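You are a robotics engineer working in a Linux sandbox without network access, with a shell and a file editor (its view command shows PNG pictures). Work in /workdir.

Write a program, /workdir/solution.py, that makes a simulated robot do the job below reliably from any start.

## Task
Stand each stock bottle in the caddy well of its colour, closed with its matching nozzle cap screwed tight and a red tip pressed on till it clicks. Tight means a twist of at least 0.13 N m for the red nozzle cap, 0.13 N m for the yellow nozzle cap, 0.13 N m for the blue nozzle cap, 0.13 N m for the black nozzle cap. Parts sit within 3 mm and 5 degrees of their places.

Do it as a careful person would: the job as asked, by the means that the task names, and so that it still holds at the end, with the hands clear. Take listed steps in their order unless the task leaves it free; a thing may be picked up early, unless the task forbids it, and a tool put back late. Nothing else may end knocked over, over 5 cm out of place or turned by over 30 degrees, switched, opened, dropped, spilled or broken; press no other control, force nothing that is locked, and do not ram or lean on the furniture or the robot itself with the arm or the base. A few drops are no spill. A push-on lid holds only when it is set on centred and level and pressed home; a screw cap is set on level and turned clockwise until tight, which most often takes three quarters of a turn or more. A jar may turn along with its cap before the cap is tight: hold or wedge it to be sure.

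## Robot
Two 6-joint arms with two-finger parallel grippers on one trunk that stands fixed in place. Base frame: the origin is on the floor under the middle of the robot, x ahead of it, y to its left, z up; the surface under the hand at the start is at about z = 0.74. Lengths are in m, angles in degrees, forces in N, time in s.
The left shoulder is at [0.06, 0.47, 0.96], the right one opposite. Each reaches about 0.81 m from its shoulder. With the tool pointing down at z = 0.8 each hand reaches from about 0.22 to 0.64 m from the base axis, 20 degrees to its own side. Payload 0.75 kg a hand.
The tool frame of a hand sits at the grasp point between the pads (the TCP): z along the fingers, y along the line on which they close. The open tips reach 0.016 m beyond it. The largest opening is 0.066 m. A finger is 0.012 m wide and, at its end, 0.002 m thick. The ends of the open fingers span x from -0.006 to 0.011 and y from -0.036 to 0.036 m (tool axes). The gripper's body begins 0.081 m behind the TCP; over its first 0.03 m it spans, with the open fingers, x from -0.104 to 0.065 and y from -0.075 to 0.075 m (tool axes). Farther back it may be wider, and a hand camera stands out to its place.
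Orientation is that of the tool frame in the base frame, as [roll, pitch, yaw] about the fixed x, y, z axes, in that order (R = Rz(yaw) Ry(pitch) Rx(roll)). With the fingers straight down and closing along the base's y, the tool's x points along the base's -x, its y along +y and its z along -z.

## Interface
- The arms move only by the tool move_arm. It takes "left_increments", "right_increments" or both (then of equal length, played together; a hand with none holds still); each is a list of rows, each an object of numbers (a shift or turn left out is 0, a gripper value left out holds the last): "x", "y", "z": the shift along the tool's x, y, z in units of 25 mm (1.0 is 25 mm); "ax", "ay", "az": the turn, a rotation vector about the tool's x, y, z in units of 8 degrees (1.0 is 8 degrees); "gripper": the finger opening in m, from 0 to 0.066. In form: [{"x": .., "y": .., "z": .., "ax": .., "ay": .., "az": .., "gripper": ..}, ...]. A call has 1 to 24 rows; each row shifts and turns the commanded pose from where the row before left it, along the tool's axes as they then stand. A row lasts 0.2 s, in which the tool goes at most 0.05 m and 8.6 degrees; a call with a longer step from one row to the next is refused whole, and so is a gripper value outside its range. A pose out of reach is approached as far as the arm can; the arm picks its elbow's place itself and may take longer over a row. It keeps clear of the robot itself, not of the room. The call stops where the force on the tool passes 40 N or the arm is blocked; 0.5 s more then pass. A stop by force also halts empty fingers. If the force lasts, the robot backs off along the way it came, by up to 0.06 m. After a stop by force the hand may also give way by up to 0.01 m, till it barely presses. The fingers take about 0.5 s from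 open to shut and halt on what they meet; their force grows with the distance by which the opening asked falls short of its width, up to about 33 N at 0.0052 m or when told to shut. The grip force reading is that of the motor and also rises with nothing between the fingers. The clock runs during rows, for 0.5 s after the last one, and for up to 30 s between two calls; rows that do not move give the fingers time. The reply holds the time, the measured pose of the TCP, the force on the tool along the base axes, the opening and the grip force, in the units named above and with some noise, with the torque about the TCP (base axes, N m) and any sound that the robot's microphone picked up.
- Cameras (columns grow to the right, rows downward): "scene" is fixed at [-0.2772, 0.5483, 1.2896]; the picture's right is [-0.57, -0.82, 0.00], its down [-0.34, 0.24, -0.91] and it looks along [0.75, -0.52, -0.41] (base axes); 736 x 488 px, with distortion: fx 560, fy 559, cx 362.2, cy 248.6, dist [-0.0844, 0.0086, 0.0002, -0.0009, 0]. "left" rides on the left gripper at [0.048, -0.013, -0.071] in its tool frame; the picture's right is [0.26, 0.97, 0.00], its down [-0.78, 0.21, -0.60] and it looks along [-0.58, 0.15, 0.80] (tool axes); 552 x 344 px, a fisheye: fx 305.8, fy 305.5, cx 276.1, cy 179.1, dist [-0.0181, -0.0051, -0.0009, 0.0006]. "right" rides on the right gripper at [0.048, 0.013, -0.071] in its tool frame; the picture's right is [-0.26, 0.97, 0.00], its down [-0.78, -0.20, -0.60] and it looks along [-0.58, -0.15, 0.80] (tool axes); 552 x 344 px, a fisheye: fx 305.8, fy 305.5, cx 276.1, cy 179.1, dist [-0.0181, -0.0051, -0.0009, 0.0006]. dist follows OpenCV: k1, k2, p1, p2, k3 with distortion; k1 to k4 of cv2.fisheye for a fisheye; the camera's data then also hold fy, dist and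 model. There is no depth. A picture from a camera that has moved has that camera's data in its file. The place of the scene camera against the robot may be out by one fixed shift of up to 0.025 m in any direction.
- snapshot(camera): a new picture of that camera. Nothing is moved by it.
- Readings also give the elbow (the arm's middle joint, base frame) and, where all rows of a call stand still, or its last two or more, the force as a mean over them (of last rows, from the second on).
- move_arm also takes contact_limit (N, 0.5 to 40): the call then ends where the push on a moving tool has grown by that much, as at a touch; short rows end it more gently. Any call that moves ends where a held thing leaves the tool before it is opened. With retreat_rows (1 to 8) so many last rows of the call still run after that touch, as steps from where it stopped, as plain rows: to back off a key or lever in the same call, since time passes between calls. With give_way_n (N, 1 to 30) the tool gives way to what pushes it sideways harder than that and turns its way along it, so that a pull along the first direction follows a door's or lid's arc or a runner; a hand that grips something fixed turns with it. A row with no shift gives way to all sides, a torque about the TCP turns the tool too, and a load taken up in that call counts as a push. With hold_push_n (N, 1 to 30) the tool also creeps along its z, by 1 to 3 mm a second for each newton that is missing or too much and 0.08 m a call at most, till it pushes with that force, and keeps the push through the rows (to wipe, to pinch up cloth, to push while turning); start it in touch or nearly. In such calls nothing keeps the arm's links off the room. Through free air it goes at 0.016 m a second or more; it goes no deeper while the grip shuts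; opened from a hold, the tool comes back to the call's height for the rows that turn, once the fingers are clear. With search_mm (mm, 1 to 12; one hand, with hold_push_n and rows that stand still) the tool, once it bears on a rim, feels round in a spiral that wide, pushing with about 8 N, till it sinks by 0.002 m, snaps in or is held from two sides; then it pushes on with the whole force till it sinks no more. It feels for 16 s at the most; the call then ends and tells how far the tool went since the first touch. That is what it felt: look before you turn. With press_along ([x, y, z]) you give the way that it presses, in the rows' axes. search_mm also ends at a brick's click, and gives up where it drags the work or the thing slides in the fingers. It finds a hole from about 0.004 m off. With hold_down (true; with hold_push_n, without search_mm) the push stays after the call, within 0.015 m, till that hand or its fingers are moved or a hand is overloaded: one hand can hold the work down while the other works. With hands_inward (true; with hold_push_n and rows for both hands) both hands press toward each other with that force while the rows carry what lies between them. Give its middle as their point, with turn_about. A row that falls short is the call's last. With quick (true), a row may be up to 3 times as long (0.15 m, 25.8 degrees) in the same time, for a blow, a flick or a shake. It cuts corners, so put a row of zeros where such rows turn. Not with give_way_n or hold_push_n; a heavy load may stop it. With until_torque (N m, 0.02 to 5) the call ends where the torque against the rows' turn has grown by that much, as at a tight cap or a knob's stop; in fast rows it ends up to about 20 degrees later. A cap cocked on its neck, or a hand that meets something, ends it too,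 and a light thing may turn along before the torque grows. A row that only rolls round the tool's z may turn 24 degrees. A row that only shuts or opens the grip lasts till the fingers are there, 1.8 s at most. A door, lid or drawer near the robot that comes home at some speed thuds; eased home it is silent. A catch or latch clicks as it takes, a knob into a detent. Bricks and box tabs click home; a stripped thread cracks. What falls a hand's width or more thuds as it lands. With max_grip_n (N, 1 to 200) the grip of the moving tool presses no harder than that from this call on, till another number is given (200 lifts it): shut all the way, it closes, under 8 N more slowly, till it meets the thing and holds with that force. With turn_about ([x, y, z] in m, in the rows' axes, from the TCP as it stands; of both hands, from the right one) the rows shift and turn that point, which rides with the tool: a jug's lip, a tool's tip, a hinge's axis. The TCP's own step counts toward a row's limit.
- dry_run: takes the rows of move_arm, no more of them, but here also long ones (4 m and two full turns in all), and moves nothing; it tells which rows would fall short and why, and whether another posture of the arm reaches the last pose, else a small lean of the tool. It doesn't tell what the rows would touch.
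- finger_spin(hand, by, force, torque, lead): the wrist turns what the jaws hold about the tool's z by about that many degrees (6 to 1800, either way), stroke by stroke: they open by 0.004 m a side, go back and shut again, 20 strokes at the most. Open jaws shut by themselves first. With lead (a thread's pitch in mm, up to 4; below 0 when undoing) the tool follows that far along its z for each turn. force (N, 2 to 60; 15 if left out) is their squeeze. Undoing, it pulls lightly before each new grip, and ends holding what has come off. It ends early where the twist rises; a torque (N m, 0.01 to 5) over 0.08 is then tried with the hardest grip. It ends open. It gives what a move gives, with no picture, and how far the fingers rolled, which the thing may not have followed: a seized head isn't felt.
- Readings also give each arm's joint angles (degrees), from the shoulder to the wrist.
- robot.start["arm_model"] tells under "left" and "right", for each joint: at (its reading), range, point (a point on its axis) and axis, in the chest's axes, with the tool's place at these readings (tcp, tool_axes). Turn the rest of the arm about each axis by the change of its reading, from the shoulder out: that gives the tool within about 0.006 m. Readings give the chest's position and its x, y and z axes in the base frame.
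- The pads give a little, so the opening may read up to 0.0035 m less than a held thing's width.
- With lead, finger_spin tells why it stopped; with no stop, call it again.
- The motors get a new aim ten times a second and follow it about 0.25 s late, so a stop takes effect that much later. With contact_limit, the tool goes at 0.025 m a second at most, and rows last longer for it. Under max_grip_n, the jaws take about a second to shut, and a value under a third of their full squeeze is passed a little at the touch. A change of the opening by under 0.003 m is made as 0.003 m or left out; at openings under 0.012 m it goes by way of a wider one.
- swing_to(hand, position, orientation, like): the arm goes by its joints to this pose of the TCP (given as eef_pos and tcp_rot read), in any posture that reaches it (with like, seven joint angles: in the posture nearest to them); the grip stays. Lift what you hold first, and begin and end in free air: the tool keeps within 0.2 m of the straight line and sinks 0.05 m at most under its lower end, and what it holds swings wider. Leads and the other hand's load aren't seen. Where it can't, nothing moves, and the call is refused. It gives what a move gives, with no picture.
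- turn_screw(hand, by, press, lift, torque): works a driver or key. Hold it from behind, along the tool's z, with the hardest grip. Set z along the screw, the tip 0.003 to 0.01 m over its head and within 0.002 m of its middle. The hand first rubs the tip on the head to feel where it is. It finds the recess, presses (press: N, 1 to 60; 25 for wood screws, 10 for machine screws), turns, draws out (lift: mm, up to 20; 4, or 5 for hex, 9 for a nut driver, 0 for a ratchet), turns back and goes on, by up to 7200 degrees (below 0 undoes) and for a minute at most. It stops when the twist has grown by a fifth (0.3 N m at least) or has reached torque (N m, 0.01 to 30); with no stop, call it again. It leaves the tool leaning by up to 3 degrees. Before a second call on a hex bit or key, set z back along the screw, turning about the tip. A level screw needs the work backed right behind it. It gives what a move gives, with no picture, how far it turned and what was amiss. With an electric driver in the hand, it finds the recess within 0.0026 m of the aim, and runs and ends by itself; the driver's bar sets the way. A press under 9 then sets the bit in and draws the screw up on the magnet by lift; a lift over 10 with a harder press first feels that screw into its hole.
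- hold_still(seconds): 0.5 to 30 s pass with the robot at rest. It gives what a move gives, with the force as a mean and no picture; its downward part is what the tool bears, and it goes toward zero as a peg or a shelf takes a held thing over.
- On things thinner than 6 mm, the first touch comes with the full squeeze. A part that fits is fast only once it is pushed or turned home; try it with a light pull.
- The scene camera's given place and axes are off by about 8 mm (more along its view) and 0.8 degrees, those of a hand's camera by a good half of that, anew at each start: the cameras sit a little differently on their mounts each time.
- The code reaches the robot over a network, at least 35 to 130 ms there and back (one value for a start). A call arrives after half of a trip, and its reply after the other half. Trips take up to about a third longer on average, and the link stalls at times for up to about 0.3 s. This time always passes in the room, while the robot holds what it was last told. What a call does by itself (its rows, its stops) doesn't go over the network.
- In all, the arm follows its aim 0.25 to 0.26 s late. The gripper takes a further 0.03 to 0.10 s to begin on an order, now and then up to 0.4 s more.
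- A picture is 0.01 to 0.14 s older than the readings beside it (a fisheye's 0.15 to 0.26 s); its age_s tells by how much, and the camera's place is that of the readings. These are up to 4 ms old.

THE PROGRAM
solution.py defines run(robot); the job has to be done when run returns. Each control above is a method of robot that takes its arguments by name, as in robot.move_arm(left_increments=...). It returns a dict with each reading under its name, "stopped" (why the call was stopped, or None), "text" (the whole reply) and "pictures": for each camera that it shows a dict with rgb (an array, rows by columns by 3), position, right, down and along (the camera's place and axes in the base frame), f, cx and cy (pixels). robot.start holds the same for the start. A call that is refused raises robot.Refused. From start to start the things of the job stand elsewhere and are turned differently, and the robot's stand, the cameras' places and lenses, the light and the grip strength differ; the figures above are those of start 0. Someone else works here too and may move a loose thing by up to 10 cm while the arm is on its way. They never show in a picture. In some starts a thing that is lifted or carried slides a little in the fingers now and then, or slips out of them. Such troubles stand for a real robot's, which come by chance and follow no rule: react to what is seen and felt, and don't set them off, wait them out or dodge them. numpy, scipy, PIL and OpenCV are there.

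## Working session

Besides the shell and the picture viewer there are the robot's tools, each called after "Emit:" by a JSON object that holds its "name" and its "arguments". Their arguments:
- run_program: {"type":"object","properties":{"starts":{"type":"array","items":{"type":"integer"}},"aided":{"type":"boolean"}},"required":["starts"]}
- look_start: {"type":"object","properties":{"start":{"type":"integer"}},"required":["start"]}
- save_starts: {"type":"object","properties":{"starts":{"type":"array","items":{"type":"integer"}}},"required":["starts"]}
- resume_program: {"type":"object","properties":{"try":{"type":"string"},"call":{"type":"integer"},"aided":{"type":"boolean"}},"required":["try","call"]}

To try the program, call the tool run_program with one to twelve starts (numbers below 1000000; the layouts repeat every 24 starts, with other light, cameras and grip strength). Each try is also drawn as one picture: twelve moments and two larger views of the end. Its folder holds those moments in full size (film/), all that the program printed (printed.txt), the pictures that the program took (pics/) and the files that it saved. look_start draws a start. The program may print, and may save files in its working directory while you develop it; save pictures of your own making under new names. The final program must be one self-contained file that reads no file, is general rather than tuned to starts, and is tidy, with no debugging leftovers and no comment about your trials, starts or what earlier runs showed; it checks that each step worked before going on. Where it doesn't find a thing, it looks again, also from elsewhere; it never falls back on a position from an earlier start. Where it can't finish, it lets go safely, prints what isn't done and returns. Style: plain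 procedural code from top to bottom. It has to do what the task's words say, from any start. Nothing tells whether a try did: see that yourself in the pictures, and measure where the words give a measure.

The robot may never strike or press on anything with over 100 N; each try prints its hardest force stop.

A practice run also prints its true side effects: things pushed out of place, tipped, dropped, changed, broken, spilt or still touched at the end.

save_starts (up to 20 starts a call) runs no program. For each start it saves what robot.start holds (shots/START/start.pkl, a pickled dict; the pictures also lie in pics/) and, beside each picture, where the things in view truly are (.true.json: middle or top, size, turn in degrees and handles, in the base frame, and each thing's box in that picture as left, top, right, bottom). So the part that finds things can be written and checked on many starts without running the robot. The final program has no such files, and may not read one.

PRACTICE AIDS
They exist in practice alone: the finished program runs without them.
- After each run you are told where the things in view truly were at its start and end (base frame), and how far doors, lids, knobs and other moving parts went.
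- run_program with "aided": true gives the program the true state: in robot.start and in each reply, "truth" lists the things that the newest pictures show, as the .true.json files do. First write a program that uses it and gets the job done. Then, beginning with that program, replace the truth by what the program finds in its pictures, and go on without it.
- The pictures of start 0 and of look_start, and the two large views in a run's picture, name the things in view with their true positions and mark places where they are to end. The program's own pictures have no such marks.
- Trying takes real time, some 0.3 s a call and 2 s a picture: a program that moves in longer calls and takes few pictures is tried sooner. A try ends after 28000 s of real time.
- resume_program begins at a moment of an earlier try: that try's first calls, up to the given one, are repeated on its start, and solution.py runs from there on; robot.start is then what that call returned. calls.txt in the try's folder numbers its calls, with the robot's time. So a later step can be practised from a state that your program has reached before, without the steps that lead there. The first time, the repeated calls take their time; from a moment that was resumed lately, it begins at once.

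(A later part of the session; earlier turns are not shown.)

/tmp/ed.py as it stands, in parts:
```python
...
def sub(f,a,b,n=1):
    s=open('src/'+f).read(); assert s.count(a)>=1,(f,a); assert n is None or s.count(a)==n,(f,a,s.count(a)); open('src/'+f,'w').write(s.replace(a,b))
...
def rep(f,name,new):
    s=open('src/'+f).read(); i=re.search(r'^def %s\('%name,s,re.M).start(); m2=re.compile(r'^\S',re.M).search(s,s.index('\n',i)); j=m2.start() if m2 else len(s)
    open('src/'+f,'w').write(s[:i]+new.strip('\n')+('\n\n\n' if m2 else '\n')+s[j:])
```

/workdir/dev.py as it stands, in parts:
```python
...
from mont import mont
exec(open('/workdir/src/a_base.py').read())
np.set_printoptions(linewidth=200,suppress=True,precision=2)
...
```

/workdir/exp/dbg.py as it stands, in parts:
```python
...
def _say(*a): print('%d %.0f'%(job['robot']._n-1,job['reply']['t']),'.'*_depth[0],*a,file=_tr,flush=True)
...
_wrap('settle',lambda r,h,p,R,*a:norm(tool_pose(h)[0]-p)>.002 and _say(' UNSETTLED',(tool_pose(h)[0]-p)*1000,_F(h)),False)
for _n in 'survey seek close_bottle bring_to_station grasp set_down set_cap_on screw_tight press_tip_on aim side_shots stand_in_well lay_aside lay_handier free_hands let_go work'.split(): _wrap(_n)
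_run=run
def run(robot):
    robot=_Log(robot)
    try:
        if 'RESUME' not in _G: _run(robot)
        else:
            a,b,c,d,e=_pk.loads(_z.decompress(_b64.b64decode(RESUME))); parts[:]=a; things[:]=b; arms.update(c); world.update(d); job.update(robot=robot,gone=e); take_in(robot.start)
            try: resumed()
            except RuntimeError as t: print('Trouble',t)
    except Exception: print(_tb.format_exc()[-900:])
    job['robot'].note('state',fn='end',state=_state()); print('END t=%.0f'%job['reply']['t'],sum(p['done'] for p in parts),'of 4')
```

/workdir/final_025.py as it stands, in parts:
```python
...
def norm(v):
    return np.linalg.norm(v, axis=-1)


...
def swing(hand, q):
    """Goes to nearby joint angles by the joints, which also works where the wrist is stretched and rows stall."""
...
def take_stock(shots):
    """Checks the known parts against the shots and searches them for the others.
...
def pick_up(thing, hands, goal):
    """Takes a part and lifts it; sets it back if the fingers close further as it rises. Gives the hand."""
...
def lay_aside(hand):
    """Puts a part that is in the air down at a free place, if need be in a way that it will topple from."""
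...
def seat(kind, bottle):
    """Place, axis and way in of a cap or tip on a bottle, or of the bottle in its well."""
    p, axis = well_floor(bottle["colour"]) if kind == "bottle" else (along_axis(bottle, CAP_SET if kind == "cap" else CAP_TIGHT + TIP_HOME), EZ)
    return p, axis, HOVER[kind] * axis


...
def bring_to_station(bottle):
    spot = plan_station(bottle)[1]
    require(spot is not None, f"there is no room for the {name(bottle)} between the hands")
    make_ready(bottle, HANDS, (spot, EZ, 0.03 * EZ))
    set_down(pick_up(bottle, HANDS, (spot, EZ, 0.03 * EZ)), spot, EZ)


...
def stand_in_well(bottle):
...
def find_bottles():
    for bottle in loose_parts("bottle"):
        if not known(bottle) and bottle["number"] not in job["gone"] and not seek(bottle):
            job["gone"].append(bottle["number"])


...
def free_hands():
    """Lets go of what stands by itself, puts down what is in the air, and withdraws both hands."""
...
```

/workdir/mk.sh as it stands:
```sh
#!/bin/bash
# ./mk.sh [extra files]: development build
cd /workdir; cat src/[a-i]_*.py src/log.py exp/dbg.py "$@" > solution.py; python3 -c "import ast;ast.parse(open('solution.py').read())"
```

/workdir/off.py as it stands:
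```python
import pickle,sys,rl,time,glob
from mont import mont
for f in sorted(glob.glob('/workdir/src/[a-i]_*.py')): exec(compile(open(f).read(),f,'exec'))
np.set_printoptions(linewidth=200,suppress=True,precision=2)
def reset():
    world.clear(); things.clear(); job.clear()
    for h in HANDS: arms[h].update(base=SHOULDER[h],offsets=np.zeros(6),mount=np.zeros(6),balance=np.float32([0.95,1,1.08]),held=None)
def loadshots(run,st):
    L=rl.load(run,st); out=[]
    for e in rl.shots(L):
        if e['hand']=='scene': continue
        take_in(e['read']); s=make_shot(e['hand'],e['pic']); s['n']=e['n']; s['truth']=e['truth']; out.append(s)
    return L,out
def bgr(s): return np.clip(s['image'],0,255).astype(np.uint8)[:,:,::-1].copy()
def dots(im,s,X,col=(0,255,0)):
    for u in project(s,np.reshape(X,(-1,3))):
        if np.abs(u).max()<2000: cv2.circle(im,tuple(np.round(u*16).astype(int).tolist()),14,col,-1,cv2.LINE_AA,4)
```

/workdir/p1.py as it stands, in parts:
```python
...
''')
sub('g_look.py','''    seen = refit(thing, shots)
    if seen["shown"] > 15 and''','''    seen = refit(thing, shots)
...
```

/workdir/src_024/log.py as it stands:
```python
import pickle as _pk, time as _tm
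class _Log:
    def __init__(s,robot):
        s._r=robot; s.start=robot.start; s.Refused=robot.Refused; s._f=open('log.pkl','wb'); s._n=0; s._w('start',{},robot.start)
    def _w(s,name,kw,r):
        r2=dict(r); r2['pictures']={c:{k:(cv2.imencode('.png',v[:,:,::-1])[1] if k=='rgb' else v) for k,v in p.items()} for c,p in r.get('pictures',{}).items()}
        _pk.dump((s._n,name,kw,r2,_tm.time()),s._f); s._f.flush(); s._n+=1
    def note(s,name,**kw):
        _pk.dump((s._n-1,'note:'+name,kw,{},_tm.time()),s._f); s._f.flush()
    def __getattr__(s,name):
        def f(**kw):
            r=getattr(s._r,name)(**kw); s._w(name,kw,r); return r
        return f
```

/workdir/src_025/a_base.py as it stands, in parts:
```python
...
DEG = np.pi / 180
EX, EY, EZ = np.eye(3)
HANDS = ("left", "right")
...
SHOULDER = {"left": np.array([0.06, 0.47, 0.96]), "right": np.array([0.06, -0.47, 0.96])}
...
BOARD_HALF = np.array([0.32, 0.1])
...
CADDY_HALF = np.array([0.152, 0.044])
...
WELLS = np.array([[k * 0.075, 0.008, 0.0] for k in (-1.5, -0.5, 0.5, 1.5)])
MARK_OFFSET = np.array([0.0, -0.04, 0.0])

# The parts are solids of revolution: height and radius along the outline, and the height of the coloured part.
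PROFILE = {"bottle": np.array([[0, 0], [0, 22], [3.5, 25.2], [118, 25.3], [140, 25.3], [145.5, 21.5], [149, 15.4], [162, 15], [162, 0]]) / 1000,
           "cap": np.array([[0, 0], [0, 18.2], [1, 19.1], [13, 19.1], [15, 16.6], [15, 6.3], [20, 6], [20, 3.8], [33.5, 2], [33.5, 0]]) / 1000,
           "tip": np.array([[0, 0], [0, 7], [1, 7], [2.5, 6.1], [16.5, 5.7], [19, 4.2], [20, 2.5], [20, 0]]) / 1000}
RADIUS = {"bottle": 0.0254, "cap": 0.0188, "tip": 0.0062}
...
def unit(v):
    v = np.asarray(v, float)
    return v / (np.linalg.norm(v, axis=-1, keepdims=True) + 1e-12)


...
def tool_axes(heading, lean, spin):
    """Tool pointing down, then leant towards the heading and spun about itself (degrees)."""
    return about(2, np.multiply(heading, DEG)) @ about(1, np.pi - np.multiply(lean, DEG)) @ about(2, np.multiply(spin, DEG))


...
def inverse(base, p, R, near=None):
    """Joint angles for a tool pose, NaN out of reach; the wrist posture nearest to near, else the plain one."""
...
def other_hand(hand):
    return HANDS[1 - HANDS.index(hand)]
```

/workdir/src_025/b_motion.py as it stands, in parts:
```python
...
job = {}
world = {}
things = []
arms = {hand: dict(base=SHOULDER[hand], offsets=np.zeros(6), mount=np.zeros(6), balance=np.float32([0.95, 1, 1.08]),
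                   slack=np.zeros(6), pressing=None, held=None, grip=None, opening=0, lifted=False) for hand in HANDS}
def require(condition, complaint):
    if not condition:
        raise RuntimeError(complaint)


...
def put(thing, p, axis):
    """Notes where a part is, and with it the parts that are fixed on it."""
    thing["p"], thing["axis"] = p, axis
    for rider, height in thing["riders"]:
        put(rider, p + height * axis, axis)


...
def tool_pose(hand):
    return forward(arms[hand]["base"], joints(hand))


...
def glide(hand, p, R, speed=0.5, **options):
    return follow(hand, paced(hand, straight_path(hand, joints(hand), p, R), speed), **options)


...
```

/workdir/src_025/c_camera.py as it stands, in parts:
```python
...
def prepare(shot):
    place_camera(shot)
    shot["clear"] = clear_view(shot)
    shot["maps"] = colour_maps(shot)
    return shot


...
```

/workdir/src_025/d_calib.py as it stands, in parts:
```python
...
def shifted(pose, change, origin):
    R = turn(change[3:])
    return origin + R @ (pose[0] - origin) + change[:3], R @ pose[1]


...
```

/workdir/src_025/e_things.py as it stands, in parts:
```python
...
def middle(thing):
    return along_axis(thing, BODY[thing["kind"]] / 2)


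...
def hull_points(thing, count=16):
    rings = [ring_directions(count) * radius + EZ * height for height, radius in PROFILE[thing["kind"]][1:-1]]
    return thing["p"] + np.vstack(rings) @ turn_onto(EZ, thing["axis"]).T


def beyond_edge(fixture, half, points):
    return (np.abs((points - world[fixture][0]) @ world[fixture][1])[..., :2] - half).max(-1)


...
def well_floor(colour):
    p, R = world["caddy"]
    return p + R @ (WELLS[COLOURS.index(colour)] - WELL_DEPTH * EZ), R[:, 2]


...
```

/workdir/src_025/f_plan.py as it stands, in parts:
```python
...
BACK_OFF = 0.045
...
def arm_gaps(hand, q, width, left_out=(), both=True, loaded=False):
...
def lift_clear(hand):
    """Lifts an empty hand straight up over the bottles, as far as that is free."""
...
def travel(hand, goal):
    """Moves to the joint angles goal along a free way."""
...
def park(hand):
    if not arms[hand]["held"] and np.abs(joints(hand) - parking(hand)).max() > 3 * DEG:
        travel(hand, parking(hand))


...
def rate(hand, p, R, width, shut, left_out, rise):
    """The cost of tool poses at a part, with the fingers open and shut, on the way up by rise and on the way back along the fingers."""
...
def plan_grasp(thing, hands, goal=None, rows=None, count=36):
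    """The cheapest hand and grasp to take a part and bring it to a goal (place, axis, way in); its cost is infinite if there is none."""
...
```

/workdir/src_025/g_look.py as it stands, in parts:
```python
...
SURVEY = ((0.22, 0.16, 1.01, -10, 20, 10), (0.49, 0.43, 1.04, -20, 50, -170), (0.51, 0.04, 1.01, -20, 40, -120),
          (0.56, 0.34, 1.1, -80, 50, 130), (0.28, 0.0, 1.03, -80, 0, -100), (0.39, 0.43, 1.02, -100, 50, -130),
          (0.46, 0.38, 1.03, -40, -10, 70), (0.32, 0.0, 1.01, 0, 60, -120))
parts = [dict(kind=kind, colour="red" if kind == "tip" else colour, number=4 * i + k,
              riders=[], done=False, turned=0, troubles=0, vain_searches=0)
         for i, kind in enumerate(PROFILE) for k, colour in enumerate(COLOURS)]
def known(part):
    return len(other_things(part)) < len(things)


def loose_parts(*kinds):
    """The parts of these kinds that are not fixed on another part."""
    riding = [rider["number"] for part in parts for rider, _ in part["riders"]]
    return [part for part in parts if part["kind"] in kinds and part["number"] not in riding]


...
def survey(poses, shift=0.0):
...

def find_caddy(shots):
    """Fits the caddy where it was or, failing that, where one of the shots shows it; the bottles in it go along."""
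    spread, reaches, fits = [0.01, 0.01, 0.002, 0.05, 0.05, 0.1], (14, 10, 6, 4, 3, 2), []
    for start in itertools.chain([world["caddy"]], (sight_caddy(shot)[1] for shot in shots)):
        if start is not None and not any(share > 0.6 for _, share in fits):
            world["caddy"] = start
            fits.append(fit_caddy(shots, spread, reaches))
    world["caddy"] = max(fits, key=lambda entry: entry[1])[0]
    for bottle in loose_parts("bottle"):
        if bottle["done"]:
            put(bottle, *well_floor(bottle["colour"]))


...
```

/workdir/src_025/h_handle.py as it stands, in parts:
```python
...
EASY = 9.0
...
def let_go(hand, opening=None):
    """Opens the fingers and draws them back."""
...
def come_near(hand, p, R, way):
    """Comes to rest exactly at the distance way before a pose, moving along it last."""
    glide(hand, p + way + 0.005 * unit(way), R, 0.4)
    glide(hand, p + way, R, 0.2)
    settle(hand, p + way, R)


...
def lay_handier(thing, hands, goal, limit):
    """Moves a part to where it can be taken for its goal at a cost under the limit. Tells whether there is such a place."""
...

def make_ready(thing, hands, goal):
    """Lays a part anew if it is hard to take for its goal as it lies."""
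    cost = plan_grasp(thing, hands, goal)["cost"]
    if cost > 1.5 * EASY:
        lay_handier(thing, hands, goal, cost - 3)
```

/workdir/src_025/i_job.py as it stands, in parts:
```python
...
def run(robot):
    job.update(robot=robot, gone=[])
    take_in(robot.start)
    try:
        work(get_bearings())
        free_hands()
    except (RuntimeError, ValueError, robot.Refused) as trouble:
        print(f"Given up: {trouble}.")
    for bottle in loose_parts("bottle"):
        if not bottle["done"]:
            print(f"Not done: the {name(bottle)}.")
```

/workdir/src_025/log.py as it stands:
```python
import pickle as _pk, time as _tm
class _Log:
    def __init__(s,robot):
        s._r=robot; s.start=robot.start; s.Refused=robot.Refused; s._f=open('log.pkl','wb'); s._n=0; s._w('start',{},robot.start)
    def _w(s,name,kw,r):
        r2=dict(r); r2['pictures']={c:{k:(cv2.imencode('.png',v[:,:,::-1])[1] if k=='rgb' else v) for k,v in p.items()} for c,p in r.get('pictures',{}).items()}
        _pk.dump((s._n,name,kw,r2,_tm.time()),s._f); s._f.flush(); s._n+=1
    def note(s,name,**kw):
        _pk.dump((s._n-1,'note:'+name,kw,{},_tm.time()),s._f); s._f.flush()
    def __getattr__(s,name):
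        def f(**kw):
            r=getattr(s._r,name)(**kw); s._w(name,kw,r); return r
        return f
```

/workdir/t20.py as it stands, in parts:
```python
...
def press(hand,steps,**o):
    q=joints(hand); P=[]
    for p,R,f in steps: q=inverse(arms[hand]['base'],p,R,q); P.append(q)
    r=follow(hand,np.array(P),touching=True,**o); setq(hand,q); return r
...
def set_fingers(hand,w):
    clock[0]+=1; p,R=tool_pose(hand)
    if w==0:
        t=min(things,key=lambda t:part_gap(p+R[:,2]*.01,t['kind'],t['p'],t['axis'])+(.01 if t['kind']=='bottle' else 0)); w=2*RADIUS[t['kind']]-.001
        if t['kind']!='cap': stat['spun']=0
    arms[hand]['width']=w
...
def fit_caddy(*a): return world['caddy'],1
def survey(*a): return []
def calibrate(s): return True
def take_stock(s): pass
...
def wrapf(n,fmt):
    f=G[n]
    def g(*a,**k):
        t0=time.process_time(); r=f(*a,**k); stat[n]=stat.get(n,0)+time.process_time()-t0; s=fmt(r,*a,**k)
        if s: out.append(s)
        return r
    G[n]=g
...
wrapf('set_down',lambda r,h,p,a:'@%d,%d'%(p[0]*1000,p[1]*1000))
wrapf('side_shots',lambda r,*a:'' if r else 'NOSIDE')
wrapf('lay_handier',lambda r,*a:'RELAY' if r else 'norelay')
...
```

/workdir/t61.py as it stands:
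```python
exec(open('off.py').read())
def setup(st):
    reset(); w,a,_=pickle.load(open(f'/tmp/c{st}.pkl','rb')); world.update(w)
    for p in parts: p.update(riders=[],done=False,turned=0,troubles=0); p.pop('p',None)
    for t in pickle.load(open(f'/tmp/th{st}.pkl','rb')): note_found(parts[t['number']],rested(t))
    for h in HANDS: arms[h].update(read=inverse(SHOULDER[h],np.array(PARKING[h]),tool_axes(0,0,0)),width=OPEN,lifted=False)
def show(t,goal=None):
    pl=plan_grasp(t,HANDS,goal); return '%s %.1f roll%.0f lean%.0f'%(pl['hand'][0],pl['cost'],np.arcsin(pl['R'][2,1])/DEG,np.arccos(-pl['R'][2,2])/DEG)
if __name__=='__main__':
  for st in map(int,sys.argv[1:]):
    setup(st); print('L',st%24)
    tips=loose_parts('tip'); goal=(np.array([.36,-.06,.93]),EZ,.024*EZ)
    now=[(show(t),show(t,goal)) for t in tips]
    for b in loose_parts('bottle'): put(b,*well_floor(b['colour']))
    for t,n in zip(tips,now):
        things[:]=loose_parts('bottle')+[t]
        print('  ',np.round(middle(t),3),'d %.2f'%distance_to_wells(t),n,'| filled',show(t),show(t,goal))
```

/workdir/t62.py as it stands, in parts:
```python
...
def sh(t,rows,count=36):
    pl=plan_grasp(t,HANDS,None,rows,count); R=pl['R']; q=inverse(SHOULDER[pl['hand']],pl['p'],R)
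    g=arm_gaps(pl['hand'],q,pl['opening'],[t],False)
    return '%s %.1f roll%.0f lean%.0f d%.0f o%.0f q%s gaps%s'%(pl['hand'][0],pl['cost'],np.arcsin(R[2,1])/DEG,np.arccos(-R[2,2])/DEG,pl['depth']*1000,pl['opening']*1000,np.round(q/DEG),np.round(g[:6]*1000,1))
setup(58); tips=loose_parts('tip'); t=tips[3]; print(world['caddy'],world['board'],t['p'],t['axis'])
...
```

```bash
cd /workdir && grep -n "!!" runs/0{17,18,19,21,22,24}_start*/trace.txt | grep -i "missed\|meet some\|not where" | cut -c1-150; cat lg.py
```

```text
runs/017_start101/trace.txt:67:194 390 ... !! the blue bottle is not where it was
runs/017_start101/trace.txt:101:330 641 ... !! the red bottle is not where it was
runs/017_start101/trace.txt:192:612 1210 ... !! the black bottle is not where it was
runs/017_start101/trace.txt:320:981 1921 ... !! the yellow bottle is not where it was
runs/018_start106/trace.txt:329:789 1490 ... !! the caddy is not where it was
runs/018_start115/trace.txt:232:430 849 .... !! the black cap is not where it was
runs/018_start121/trace.txt:127:342 642 ... !! the fingers have missed the red tip
runs/019_start120/trace.txt:162:337 657 ... !! the red tip is not where it was 
runs/019_start122/trace.txt:388:826 1493 ... !! the fingers have missed the yellow cap 
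runs/019_start123/trace.txt:275:641 1187 .... !! the blue cap is not where it was 
runs/019_start127/trace.txt:147:297 560 .... !! the black cap is not where it was 
runs/019_start140/trace.txt:286:596 1132 .... !! the yellow bottle is not where it was 
runs/019_start140/trace.txt:329:682 1318 .... !! the yellow cap is not where it was 
runs/021_start122/trace.txt:137:273 527 .... !! the red cap is not where it was 
runs/021_start149/trace.txt:36:84 182 .... !! the blue cap is not where it was 
runs/021_start157/trace.txt:387:617 1200 .... !! the yellow cap is not where it was 
runs/021_start159/trace.txt:399:677 1299 ... !! the red tip is not where it was 
runs/021_start160/trace.txt:123:269 549 .... !! the black bottle is not where it was 
runs/021_start160/trace.txt:266:547 1077 .... !! the blue cap is not where it was 
runs/021_start165/trace.txt:36:82 179 .... !! the black cap is not where it was 
runs/022_start160/trace.txt:136:253 537 .... !! the black cap is not where it was 
runs/022_start188/trace.txt:402:606 1170 .... !! the yellow bottle is not where it was 
runs/024_start181/trace.txt:342:647 1317 .... !! the blue cap is not where it was 
runs/024_start191/trace.txt:253:446 900 .... !! the blue cap is not where it was 
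runs/024_start193/trace.txt:185:348 687 ... !! the fingers have missed the red tip 
runs/024_start204/trace.txt:56:91 199 .... !! the yellow cap is not where it was 
runs/024_start211/trace.txt:154:269 533 .... !! the blue cap is not where it was 
# lg.py RUN START FROM TO PATTERN : calls with truth of things matching
from dv import *
r=Run(int(sys.argv[1]),int(sys.argv[2])); pat=sys.argv[5:] 
for n in range(int(sys.argv[3]),int(sys.argv[4])+1):
    if n not in r.by: break
    e=r.by[n]; R=e[3]
    if 'left_eef_pos' in R:
        k=[k for k in e[2] if 'incr' in k]; h=k[0].split('_')[0] if k else None
        T=[(np.round(np.array(t['centre'])*1000).astype(int).tolist(),t.get('tilt','')) for t in R.get('truth') or [] if any(p in t['name'] for p in pat)]
        print(n,e[1][:4],*( [h[0],len(e[2][k[0]]),np.round(np.array(R[h+'_eef_pos'])*1000,1),R[h+'_contact_force'],R[h+'_opening']] if h else []),R['t'],R.get('heard',''),(R['stopped'] or '')[:40],*T)
```

```bash
cd /workdir && for a in "18 121 328 345 tip" "24 193 334 351 tip" "19 122 812 829 yellow"; do echo == $a; ./py lg.py $a | cut -c1-250; done; sed -n 120,128p runs/018_start121/trace.txt | cut -c1-200; sed -n 178,186p runs/024_start193/trace.txt | cut -c1-200
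```

```text
== 18 121 328 345 tip
328 move l 1 [358.  -48.2 842.9] [1.2, -1.0, -0.6] 0.0652 614.5   ([310, -31, 755], 93) ([284, 104, 746], 93) ([338, 25, 755], 93) ([524, -122, 938], 0)
329 move l 8 [338.8  -7.  840.9] [1.7, -2.8, -3.3] 0.0652 616.7   ([310, -31, 755], 93) ([284, 104, 746], 93) ([338, 25, 755], 93) ([524, -122, 938], 0)
330 move r 16 [ 238.5 -416.7 1080.1] [1.9, 1.2, 2.4] 0.054 623.6   ([310, -31, 755], 93) ([284, 104, 746], 93) ([338, 25, 755], 93) ([524, -122, 938], 0)
331 move l 1 [339.5  -5.9 842. ] [1.8, -2.6, -3.5] 0.0224 625.1   ([310, -31, 755], 93) ([284, 104, 746], 93) ([338, 25, 755], 93) ([524, -122, 938], 0)
332 move l 24 [281.5 -54.5 809. ] [-0.9, 9.3, 1.1] 0.0224 631.2   ([310, -31, 755], 93) ([284, 104, 746], 93) ([338, 25, 755], 93) ([524, -122, 938], 0)
333 move l 1 [282.5 -50.1 807.5] [-2.2, 8.0, 1.2] 0.0224 632.0   ([310, -31, 755], 93) ([284, 104, 746], 93) ([338, 25, 755], 93) ([524, -122, 938], 0)
334 hold 633.1   ([310, -31, 755], 93) ([284, 104, 746], 93) ([338, 25, 755], 93) ([524, -122, 938], 0)
336 move l 6 [301.9 -42.6 774.2] [-1.9, 8.4, 1.9] 0.0224 635.2   ([310, -31, 755], 93) ([284, 104, 746], 93) ([338, 25, 755], 93) ([524, -122, 938], 0)
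337 move l 2 [301.7 -41.3 774.3] [-1.6, 7.9, 1.1] 0.0224 636.1   ([310, -31, 755], 93) ([284, 104, 746], 93) ([338, 25, 755], 93) ([524, -122, 938], 0)
338 move l 2 [305.3 -40.  769. ] [-0.8, -2.5, 2.1] 0.0224 637.1   ([310, -31, 755], 93) ([284, 104, 746], 93) ([338, 25, 755], 93) ([524, -122, 938], 0)
339 move l 2 [306.9 -39.7 767.7] [-2.0, 3.8, 3.1] 0.0224 638.0   ([310, -31, 755], 93) ([284, 104, 746], 93) ([338, 25, 755], 93) ([524, -122, 938], 0)
340 move l 1 [301.8 -41.6 765.1] [-2.3, -1.2, 1.7] 0.0096 639.2   ([300, -34, 762], 96) ([284, 104, 746], 93) ([338, 25, 755], 93) ([524, -122, 938], 0)
341 move l 1 [306.5 -39.6 766.1] [-1.2, 4.1, 0.9] 0.0216 640.1   ([305, -32, 755], 92) ([284, 104, 746], 93) ([338, 25, 755], 93) ([524, -122, 938], 0)
342 move l 8 [285.4 -49.8 805.4] [0.4, 0.5, -1.6] 0.0216 642.3   ([288, -25, 746], 93) ([284, 104, 746], 93) ([338, 25, 755], 93) ([524, -122, 938], 0)
343 move l 10 [284.9 -49.9 930.3] [-1.5, 8.4, -0.4] 0.0216 644.9   ([288, -25, 746], 93) ([284, 104, 746], 93) ([338, 25, 755], 93) ([524, -122, 938], 0)
344 move l 21 [ 242.2  417.9 1077.2] [2.1, 0.2, 2.3] 0.0216 649.6   ([288, -25, 746], 93) ([284, 104, 746], 93) ([338, 25, 755], 93) ([524, -122, 938], 0)
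345 move l 1 [ 241.9  418.1 1077.7] [0.9, -0.8, 1.3] 0.0656 650.6   ([288, -25, 746], 93) ([284, 104, 746], 93) ([338, 25, 755], 93) ([524, -122, 938], 0)
== 24 193 334 351 tip
334 move r 16 [ 241.  -417.2 1081.5] [2.5, 1.2, 1.9] 0.054 660.5   ([310, -31, 755], 93) ([284, 104, 746], 93) ([338, 26, 755], 91) ([525, -123, 938], 0)
335 move l 1 [343.3  -3.7 844.7] [0.6, -2.1, -4.0] 0.0222 661.5   ([310, -31, 755], 93) ([284, 104, 746], 93) ([338, 26, 755], 91) ([525, -123, 938], 0)
336 move l 24 [ 318.5  352.9 1099. ] [-2.6, 1.7, -2.4] 0.0222 670.4   ([310, -31, 755], 93) ([284, 104, 746], 93) ([338, 26, 755], 91) ([525, -123, 938], 0)
337 move l 19 [282.3 -49.3 807.7] [-0.2, -2.2, 1.2] 0.0222 674.9   ([310, -31, 755], 93) ([284, 104, 746], 93) ([338, 26, 755], 91) ([525, -123, 938], 0)
338 hold 676.0   ([310, -31, 755], 93) ([284, 104, 746], 93) ([338, 26, 755], 91) ([525, -123, 938], 0)
340 move l 6 [299.8 -39.5 772.9] [0.3, -2.4, 0.7] 0.0222 678.1   ([310, -31, 755], 93) ([284, 104, 746], 93) ([338, 26, 755], 91) ([525, -123, 938], 0)
341 move l 2 [300.2 -39.6 774.8] [3.3, -8.3, -2.1] 0.0222 679.1   ([310, -31, 755], 93) ([284, 104, 746], 93) ([338, 26, 755], 91) ([525, -123, 938], 0)
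342 move l 2 [302.9 -37.3 768.8] [-0.5, 1.1, 2.4] 0.0222 680.2   ([310, -31, 755], 93) ([284, 104, 746], 93) ([338, 26, 755], 91) ([525, -123, 938], 0)
343 move l 2 [303.7 -38.4 767.3] [-2.0, 7.7, 2.2] 0.0222 681.2   ([310, -31, 755], 93) ([284, 104, 746], 93) ([338, 26, 755], 91) ([525, -123, 938], 0)
344 move l 2 [303.3 -37.4 767.2] [2.5, -9.4, -2.5] 0.0222 682.2   ([310, -31, 755], 93) ([284, 104, 746], 93) ([338, 26, 755], 91) ([525, -123, 938], 0)
345 move l 2 [302.9 -38.6 769.1] [1.0, -5.5, -1.7] 0.0222 683.2   ([310, -31, 755], 93) ([284, 104, 746], 93) ([338, 26, 755], 91) ([525, -123, 938], 0)
346 move l 1 [303.8 -40.  772.6] [2.6, -3.9, -2.0] 0.0096 684.1   ([311, -32, 756], 93) ([284, 104, 746], 93) ([338, 26, 755], 91) ([525, -123, 938], 0)
347 move l 1 [303.7 -40.1 772.8] [0.8, -3.3, -2.2] 0.0218 685.1   ([312, -32, 755], 93) ([284, 104, 746], 93) ([338, 26, 755], 91) ([525, -123, 938], 0)
348 move l 8 [283.4 -46.7 807.2] [0.0, -0.5, -3.3] 0.0218 687.3   ([312, -32, 755], 93) ([284, 104, 746], 93) ([338, 26, 755], 91) ([525, -123, 938], 0)
349 move l 12 [282.9 -46.2 972.9] [-0.5, 7.2, -1.1] 0.0218 690.3   ([312, -32, 755], 93) ([284, 104, 746], 93) ([338, 26, 755], 91) ([525, -123, 938], 0)
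350 move l 20 [ 241.8  420.2 1079.4] [3.0, -1.1, 2.0] 0.0218 694.9   ([312, -32, 755], 93) ([284, 104, 746], 93) ([338, 26, 755], 91) ([525, -123, 938], 0)
351 move l 1 [ 241.5  420.3 1079.2] [0.5, -0.4, 1.2] 0.0659 696.1   ([312, -32, 755], 93) ([284, 104, 746], 93) ([338, 26, 755], 91) ([525, -123, 938], 0)
== 19 122 812 829 yellow
812 hold 1472.2   ([314, -82, 821], 0) ([222, -122, 20], 85)
814 move l 1 [287.  -55.7 838.5] [-2.5, 2.5, 2.8] 0.0645 1473.5   ([314, -82, 821], 0) ([222, -122, 20], 85)
815 move l 9 [295.8 -91.9 834.4] [-2.1, 3.5, 1.5] 0.0645 1475.9   ([314, -82, 821], 0) ([222, -122, 20], 85)
816 move l 1 [294.9 -92.6 834.3] [-1.9, 3.7, 1.9] 0.0475 1477.3   ([316, -82, 821], 1) ([221, -121, 20], 85)
817 move r 1 [ 240.3 -423.7 1078.2] [1.7, 0.5, 1.4] 0.0535 1478.1   ([316, -82, 821], 1) ([221, -121, 20], 85)
818 move r 24 [ 343.1 -194.3 1019.2] [-3.4, -2.9, -1.8] 0.0535 1483.6   ([316, -83, 821], 1) ([221, -121, 20], 86)
819 move r 10 [323.5 -88.4 961.2] [-2.6, -4.6, -1.1] 0.0535 1486.1   ([316, -83, 821], 1) ([221, -121, 20], 86)
820 hold 1487.2   ([316, -83, 821], 1) ([221, -121, 20], 86)
822 move r 2 [318.8 -87.  926.4] [0.5, 0.3, 1.4] 0.0535 1488.6   ([316, -83, 821], 1) ([221, -121, 20], 86)
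823 move r 2 [315.4 -86.1 918.2] [-0.2, 0.1, 2.0] 0.0535 1489.6   ([316, -83, 821], 1) ([221, -121, 20], 86)
824 move r 2 [314.9 -85.7 917.5] [1.2, 3.0, -0.8] 0.0535 1490.5   ([316, -83, 821], 1) ([221, -121, 20], 87)
825 move r 2 [316.2 -85.9 918.7] [-0.8, 1.7, -1.9] 0.0535 1491.5   ([316, -83, 821], 1) ([221, -121, 20], 87)
826 move r 1 [316.6 -85.7 919.8] [0.8, 1.6, -1.6] 0.0 1492.7   ([316, -83, 821], 1) ([221, -121, 20], 87)
827 move r 1 [317.1 -85.9 920. ] [0.5, 1.2, -1.4] 0.012 1493.5   ([316, -83, 821], 1) ([221, -121, 20], 87)
828 move r 8 [316.4 -86.7 965.5] [-0.3, 0.5, -2.4] 0.012 1495.7   ([316, -83, 821], 1) ([221, -121, 20], 87)
829 move r 6 [ 316.8  -85.7 1010.4] [0.9, 1.0, -2.3] 0.012 1497.7   ([316, -83, 821], 1) ([221, -121, 20], 87)
324 610 ...  twist 0.37
324 610 ... let_go right
327 614 .. let_go left
329 617 . press_tip_on blue bottle2
329 617 .. grasp red tip8
335 633 ...  fit red tip [335] d [3.8 0.5 0.1] 2.1 m0.89 a0.78 c0.92
340 639 ... let_go left
342 642 ... !! the fingers have missed the red tip
342 642 . free_hands
339 676 ...  fit red tip [339] d [ 2.2 -0.7  0. ] 0.1 m0.52 a0.24 c-0.23
339 676 ...  fit red tip [339] d [0.2 1.9 0. ] 2.4 m0.40 a0.18 c-0.17
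339 676 ...  fit red tip [339] d [-0.3 -0.2 -0. ] 0.6 m0.27 a0.13 c-0.13
339 676 ...  fit red tip [339] d [1.4 8.  0. ] 1.9 m0.29 a0.21 c0.24
339 676 ...  fit red tip [339] d [-6.   6.1 -0. ] 3.5 m0.27 a0.21 c0.24
339 676 ...  fit red tip [339] d [-0.2 -0.1 -0. ] 2.9 m0.17 a0.08 c-0.04
346 684 ... let_go left
348 687 ... !! the fingers have missed the red tip 
348 687 . free_hands
```

```bash
cd /workdir && cat > t65.py <<'E'
from t61 import *
from t64 import exact
def sh(t):
    pl=plan_grasp(t,HANDS,None); R=pl['R']; q=inverse(SHOULDER[pl['hand']],pl['p'],R)
    if not np.isfinite(pl['cost']): return 'inf'
    g=arm_gaps(pl['hand'],q,pl['opening'],[t],False)
    return '%s %.1f roll%.0f lean%.0f d%.0f o%.0f q%s gaps%s'%(pl['hand'][0],pl['cost'],np.arcsin(R[2,1])/DEG,np.arccos(-R[2,2])/DEG,pl['depth']*1000,pl['opening']*1000,np.round(q/DEG),np.round(g[:6]*1000,1))
setup(58); tips=loose_parts('tip'); t=tips[3]; C=world['caddy']; p0=t['p'].copy()
for d in ([0,0,0],[-.009,-.079,0]):
  for a in (0,5,8,11,14):
    world['caddy']=shifted(C,np.r_[0,0,0,0,0,a*DEG],C[0]+.08*C[1][:,0])
    for b in loose_parts('bottle'): put(b,*well_floor(b['colour']))
    put(parts[0],np.array([.36,-.06,.74]),EZ); t['p']=p0+d
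    things[:]=loose_parts('bottle')+[t]
    print(a,np.round(well_floor('red')[0],3),sh(t),flush=True)
E
sed -i 's/^from dv import \*/from dv import *  # noqa/' t64.py; sed -i '/^from t64/d' t65.py; ./py t65.py
```

```text
0 [0.55 0.1  0.76] l 42.3 roll15 lean40 d14 o19 q[ -21.   68.   43.  -43.   56. -123.] gaps[-29.1  78.1 746.9  -1.2  -0.1  -2.1]
5 [0.54 0.1  0.76] l 19.9 roll-0 lean35 d15 o18 q[ -24.   64.   49.  -35.   48. -112.] gaps[-15.1  81.9 740.2   2.3  -0.4  -1.2]
8 [0.53 0.1  0.76] l 7.3 roll-0 lean27 d12 o18 q[ -26.   69.   36.  -23.   58. -124.] gaps[-18.5  77.  725.6   0.1   0.    5.1]
11 [0.52 0.1  0.76] l 6.9 roll-0 lean27 d12 o18 q[ -26.   69.   36.  -23.   58. -124.] gaps[-18.5  77.  725.6   0.1   0.   16.6]
14 [0.51 0.1  0.76] l 6.9 roll-0 lean27 d12 o18 q[ -26.   69.   36.  -23.   58. -124.] gaps[-18.5  77.  725.6   0.1   0.   22. ]
0 [0.55 0.1  0.76] inf
5 [0.54 0.1  0.76] inf
8 [0.53 0.1  0.76] inf
11 [0.52 0.1  0.76] inf
14 [0.51 0.1  0.76] inf
```

```bash
cd /workdir && cat > e70.py <<'E'
from ed import *
sub('g_look.py','''def find_caddy(shots):
    """Fits the caddy where it was or, failing that, where one of the shots shows it; the bottles in it go along."""
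''','''def note_caddy(pose):
    """Notes where the caddy is, and with it the bottles that are done."""
    world["caddy"] = pose
    for bottle in loose_parts("bottle"):
        if bottle["done"]:
            put(bottle, *well_floor(bottle["colour"]))


def find_caddy(shots):
    """Fits the caddy where it was or, failing that, where one of the shots shows it."""
''')
sub('g_look.py','''    world["caddy"] = max(fits, key=lambda entry: entry[1])[0]
    for bottle in loose_parts("bottle"):
        if bottle["done"]:
            put(bottle, *well_floor(bottle["colour"]))
''','''    note_caddy(max(fits, key=lambda entry: entry[1])[0])
''')
rep('h_handle.py','make_ready','''def plan_pinch(well, way):
    """The cost, hand and tool pose of the best way to pinch the caddy's wall at a well and draw it along way."""
    p, R = world["caddy"]
    leans, spins = np.array(list(itertools.product(range(-35, 36, 5), (0, 180)))).T
    axes = R @ tool_axes(0, leans, spins)
    at = p + R @ (well + WALL_OFFSET) - axes @ [0.0034, 0, 0.006]
    # The fingers reach into the caddy, so it is taken as lower while they are rated.
    world["caddy"] = p - 0.03 * EZ, R
    costs = np.array([rate(hand, at, axes, WALL + 0.02, WALL, (), way) + np.abs(leans) / 30 for hand in HANDS])
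    world["caddy"] = p, R
    side, best = np.unravel_index(costs.argmin(), costs.shape)
    return costs.min(), HANDS[side], at[best], axes[best]


def swing_caddy(hand, p, R, change, pivot):
    """Pinches the caddy's wall at a tool pose, turns the caddy about a pivot and looks where it has got to."""
    park(other_hand(hand))
    set_fingers(hand, WALL + 0.02)
    travel(hand, inverse(arms[hand]["base"], p - BACK_OFF * R[:, 2], R))
    come_near(hand, p, R, -0.03 * R[:, 2])
    glide(hand, p, R, 0.2)
    set_fingers(hand, 0)
    require(abs(arms[hand]["width"] - WALL) < 0.007, "the fingers have missed the caddy")
    poses = [shifted((p, R), share * change, pivot) for share in np.linspace(0, 1, 12)]
    way, share = poses[-1][0] - p, 0
    for force in (0, 1.5, 3, 5, 7):
        if share < 0.85:
            press(hand, [(*pose, force * unit(way)) for pose in (poses[-1:] * 2 if force else poses)])
            share = (tool_pose(hand)[0] - p) @ way / (way @ way)
    let_go(hand, WALL + 0.02)
    note_caddy(shifted(world["caddy"], share * change, pivot))
    lift_clear(hand)
    park(hand)
    find_caddy([prepare(shot) for shot in survey(SURVEY)])


def make_room(part):
    """Swings the caddy's nearer end a little away from a part, if that frees it and is safe. Tells whether it has."""
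    (p, R), cost = world["caddy"], plan_grasp(part, HANDS)["cost"]
    end, side, _ = np.sign((middle(part) - p) @ R)
    change, pivot = np.r_[np.zeros(5), -end * side * 10 * DEG], p - 0.08 * end * R[:, 0]
    pinch_cost, *pinch = plan_pinch(WELLS[0 if end < 0 else -1], -0.033 * side * R[:, 1])
    about_it = [other for other in loose_parts(*PROFILE) if known(other) and not other["done"]]
    note_caddy(shifted((p, R), change, pivot))
    free = all(beyond_edge("caddy", CADDY_HALF, hull_points(other)).min() > 0.005 for other in about_it)
    on_board = R[2, 2] > 0.999 and beyond_edge("board", BOARD_HALF, world["caddy"][0]) < -0.02
    worth_it = free and on_board and job["swings"] < 2 and pinch_cost + plan_grasp(part, HANDS)["cost"] + EASY < cost
    note_caddy((p, R))
    if worth_it:
        job["swings"] += 1
        swing_caddy(*pinch, change, pivot)
    return worth_it


def make_ready(thing, hands, goal):
    """Makes room for a part that the caddy hems in, and lays it anew if it is hard to take for its goal as it lies."""
    cost = plan_grasp(thing, hands, goal)["cost"]
    if cost > 2.5 * EASY and make_room(thing):
        cost = plan_grasp(thing, hands, goal)["cost"]
    if cost > 1.5 * EASY:
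        lay_handier(thing, hands, goal, cost - 3)
''')
sub('a_base.py','MARK_OFFSET = np.array([0.0, -0.04, 0.0])\n','''MARK_OFFSET = np.array([0.0, -0.04, 0.0])
# The wall between a well and the caddy's marked side: its thickness, and the place to pinch it at.
WALL, WALL_OFFSET = 0.026, np.array([0.0, -0.039, -0.008])
''')
sub('i_job.py','gone=[])','gone=[], swings=0)')
E
./py e70.py && tail -5 src/h_handle.py && cat ed.py && sed -i 's/job.update(robot=robot,gone=e)/job.update(robot=robot,gone=e,swings=0)/; s/let_go work/let_go swing_caddy work/' exp/dbg.py && ./py - <<'E'
s=open('/workdir/t20.py').read()
if 'swing_caddy' not in s:
    s=s.replace("wrapf('side_shots'","wrapf('swing_caddy',lambda r,h,p,R,*a:'SWING%s%.0f'%(h[0],np.arccos(-R[2,2])/DEG)); wrapf('plan_pinch',lambda r,*a:'pinch%.1f'%r[0])\nwrapf('side_shots'")
    s=s.replace("w=2*RADIUS[t['kind']]-.001","w=2*RADIUS[t['kind']]-.001 if sys._getframe(1).f_code.co_name!='swing_caddy' else WALL")
    s=s.replace("def survey(*a): return []","def survey(*a): return []\ndef prepare(s): return s")
    open('/workdir/t20.py','w').write(s)
E
./py t20.py 58 & ./py t20.py 50 86 > /tmp/o2; wait; cat /tmp/o2
```

```text
    cost = plan_grasp(thing, hands, goal)["cost"]
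    if cost > 2.5 * EASY and make_room(thing):
        cost = plan_grasp(thing, hands, goal)["cost"]
    if cost > 1.5 * EASY:
        lay_handier(thing, hands, goal, cost - 3)
import re
def sub(f,a,b,n=1):
    s=open('src/'+f).read(); assert s.count(a)>=1,(f,a); assert n is None or s.count(a)==n,(f,a,s.count(a)); open('src/'+f,'w').write(s.replace(a,b))
def cut(f,name):
    s=open('src/'+f).read(); m=re.search(r'^def %s\(.*?(?=^\S|\Z)'%name,s,re.S|re.M); assert m,name
    i=m.start(); m2=re.compile(r'^\S',re.M).search(s,s.index('\n',i)); j=m2.start() if m2 else len(s)
    open('src/'+f,'w').write((s[:i]+s[j:]).rstrip('\n')+'\n'); return s[i:j]
def rep(f,name,new):
    s=open('src/'+f).read(); i=re.search(r'^def %s\('%name,s,re.M).start(); m2=re.compile(r'^\S',re.M).search(s,s.index('\n',i)); j=m2.start() if m2 else len(s)
    open('src/'+f,'w').write(s[:i]+new.strip('\n')+('\n\n\n' if m2 else '\n')+s[j:])
58 L10 done 4 sim 993 cpu 74 {'plan_grasp': 95, 'plan_station': 10, 'find_way': 4, 'looks': 56, 'plan_view': 2} 
    blab:L130/-40=1 @375,-109 c:R8/0=2 blab:L90/-85=1 t:R11/-85=7 blab:R130/-20=0 
    blub:L130/-40=1 @375,-109 c:R8/0=2 blub:L90/-85=1 t:L11/-75=4 blub:L130/-85=1 
    yelb:L130/-40=1 @375,-109 c:R8/0=2 yelb:L90/-85=1 t:L11/-100=9 norelay yelb:L130/-40=0 
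    redb:L130/-20=0 @360,-64 c:R8/0=2 redb:L90/-85=0 pinch1.3 SWINGl15 t:L11/-66=9 redb:L130/-20=0
50 L2 done 4 sim 976 cpu 43 {'plan_grasp': 34, 'plan_station': 11, 'find_way': 6, 'looks': 57, 'plan_view': 3} 
    blab:L130/-20=0 @315,-64 c:R8/0=2 blab:L90/-85=1 t:L11/-85=7 norelay blab:R130/-20=0 
    redb:L130/-20=0 @315,-64 c:R8/0=2 redb:L90/-85=1 t:L11/85=9 norelay redb:L130/-20=0 
    blub:L130/-20=0 @315,-64 c:R8/0=2 blub:L90/-85=1 t:R11/-66=3 norelay blub:L130/-40=1 
    yelb:L70/-70=1 @315,-64 c:R8/0=6 yelb:L90/-85=1 t:L11/-100=13 yelb:L130/20=1
86 L14 done 4 sim 980 cpu 78 {'plan_grasp': 70, 'plan_station': 14, 'find_way': 6, 'looks': 57, 'plan_view': 2} 
    redb:L130/-20=0 @300,-79 c:R8/0=2 redb:L90/-85=1 t:L11/-85=7 redb:L130/-20=0 
    blub:L130/-20=0 @300,-79 c:R8/0=2 blub:L90/-85=1 t:R11/-75=4 norelay blub:R130/-20=0 
    blab:L130/-20=0 @315,-64 c:R8/10=5 blab:L90/-85=1 t:R11/75=9 norelay blab:R130/-20=0 
    yelb:L70/-70=1 @315,-64 c:R8/0=2 yelb:L90/-85=1 norelay t:R11/-100=16 yelb:L130/20=1
```

```bash
cd /workdir
cat > exp/swing.py <<'E'

def work(shots):
    take_stock(shots); find_bottles()
    try:
        for k in (3,2,1):
            stand_in_well(parts[k]); parts[k]['done']=True; free_hands()
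        bring_to_station(parts[0]); free_hands()
        t=min(loose_parts('tip'),key=lambda t:norm(middle(t)-[.468,.003,.755]))
        if norm(middle(t)-[.468,.003,.755])<.03: lay_aside(pick_up(t,HANDS,None)); free_hands()
        t=max(loose_parts('tip'),key=lambda t:middle(t)[0]); goal=seat('tip',parts[0])
        make_ready(t,HANDS,goal); _say('caddy now',world['caddy'][0]*1000,np.arctan2(world['caddy'][1][1,0],world['caddy'][1][0,0])/DEG)
        lay_aside(pick_up(t,HANDS,goal)); free_hands(); print('tip taken')
        stand_in_well(parts[0]); free_hands(); print('red in')
    except RuntimeError as e: print('Trouble',e)
E
./mk.sh exp/swing.py
```

```text
(no output)
```

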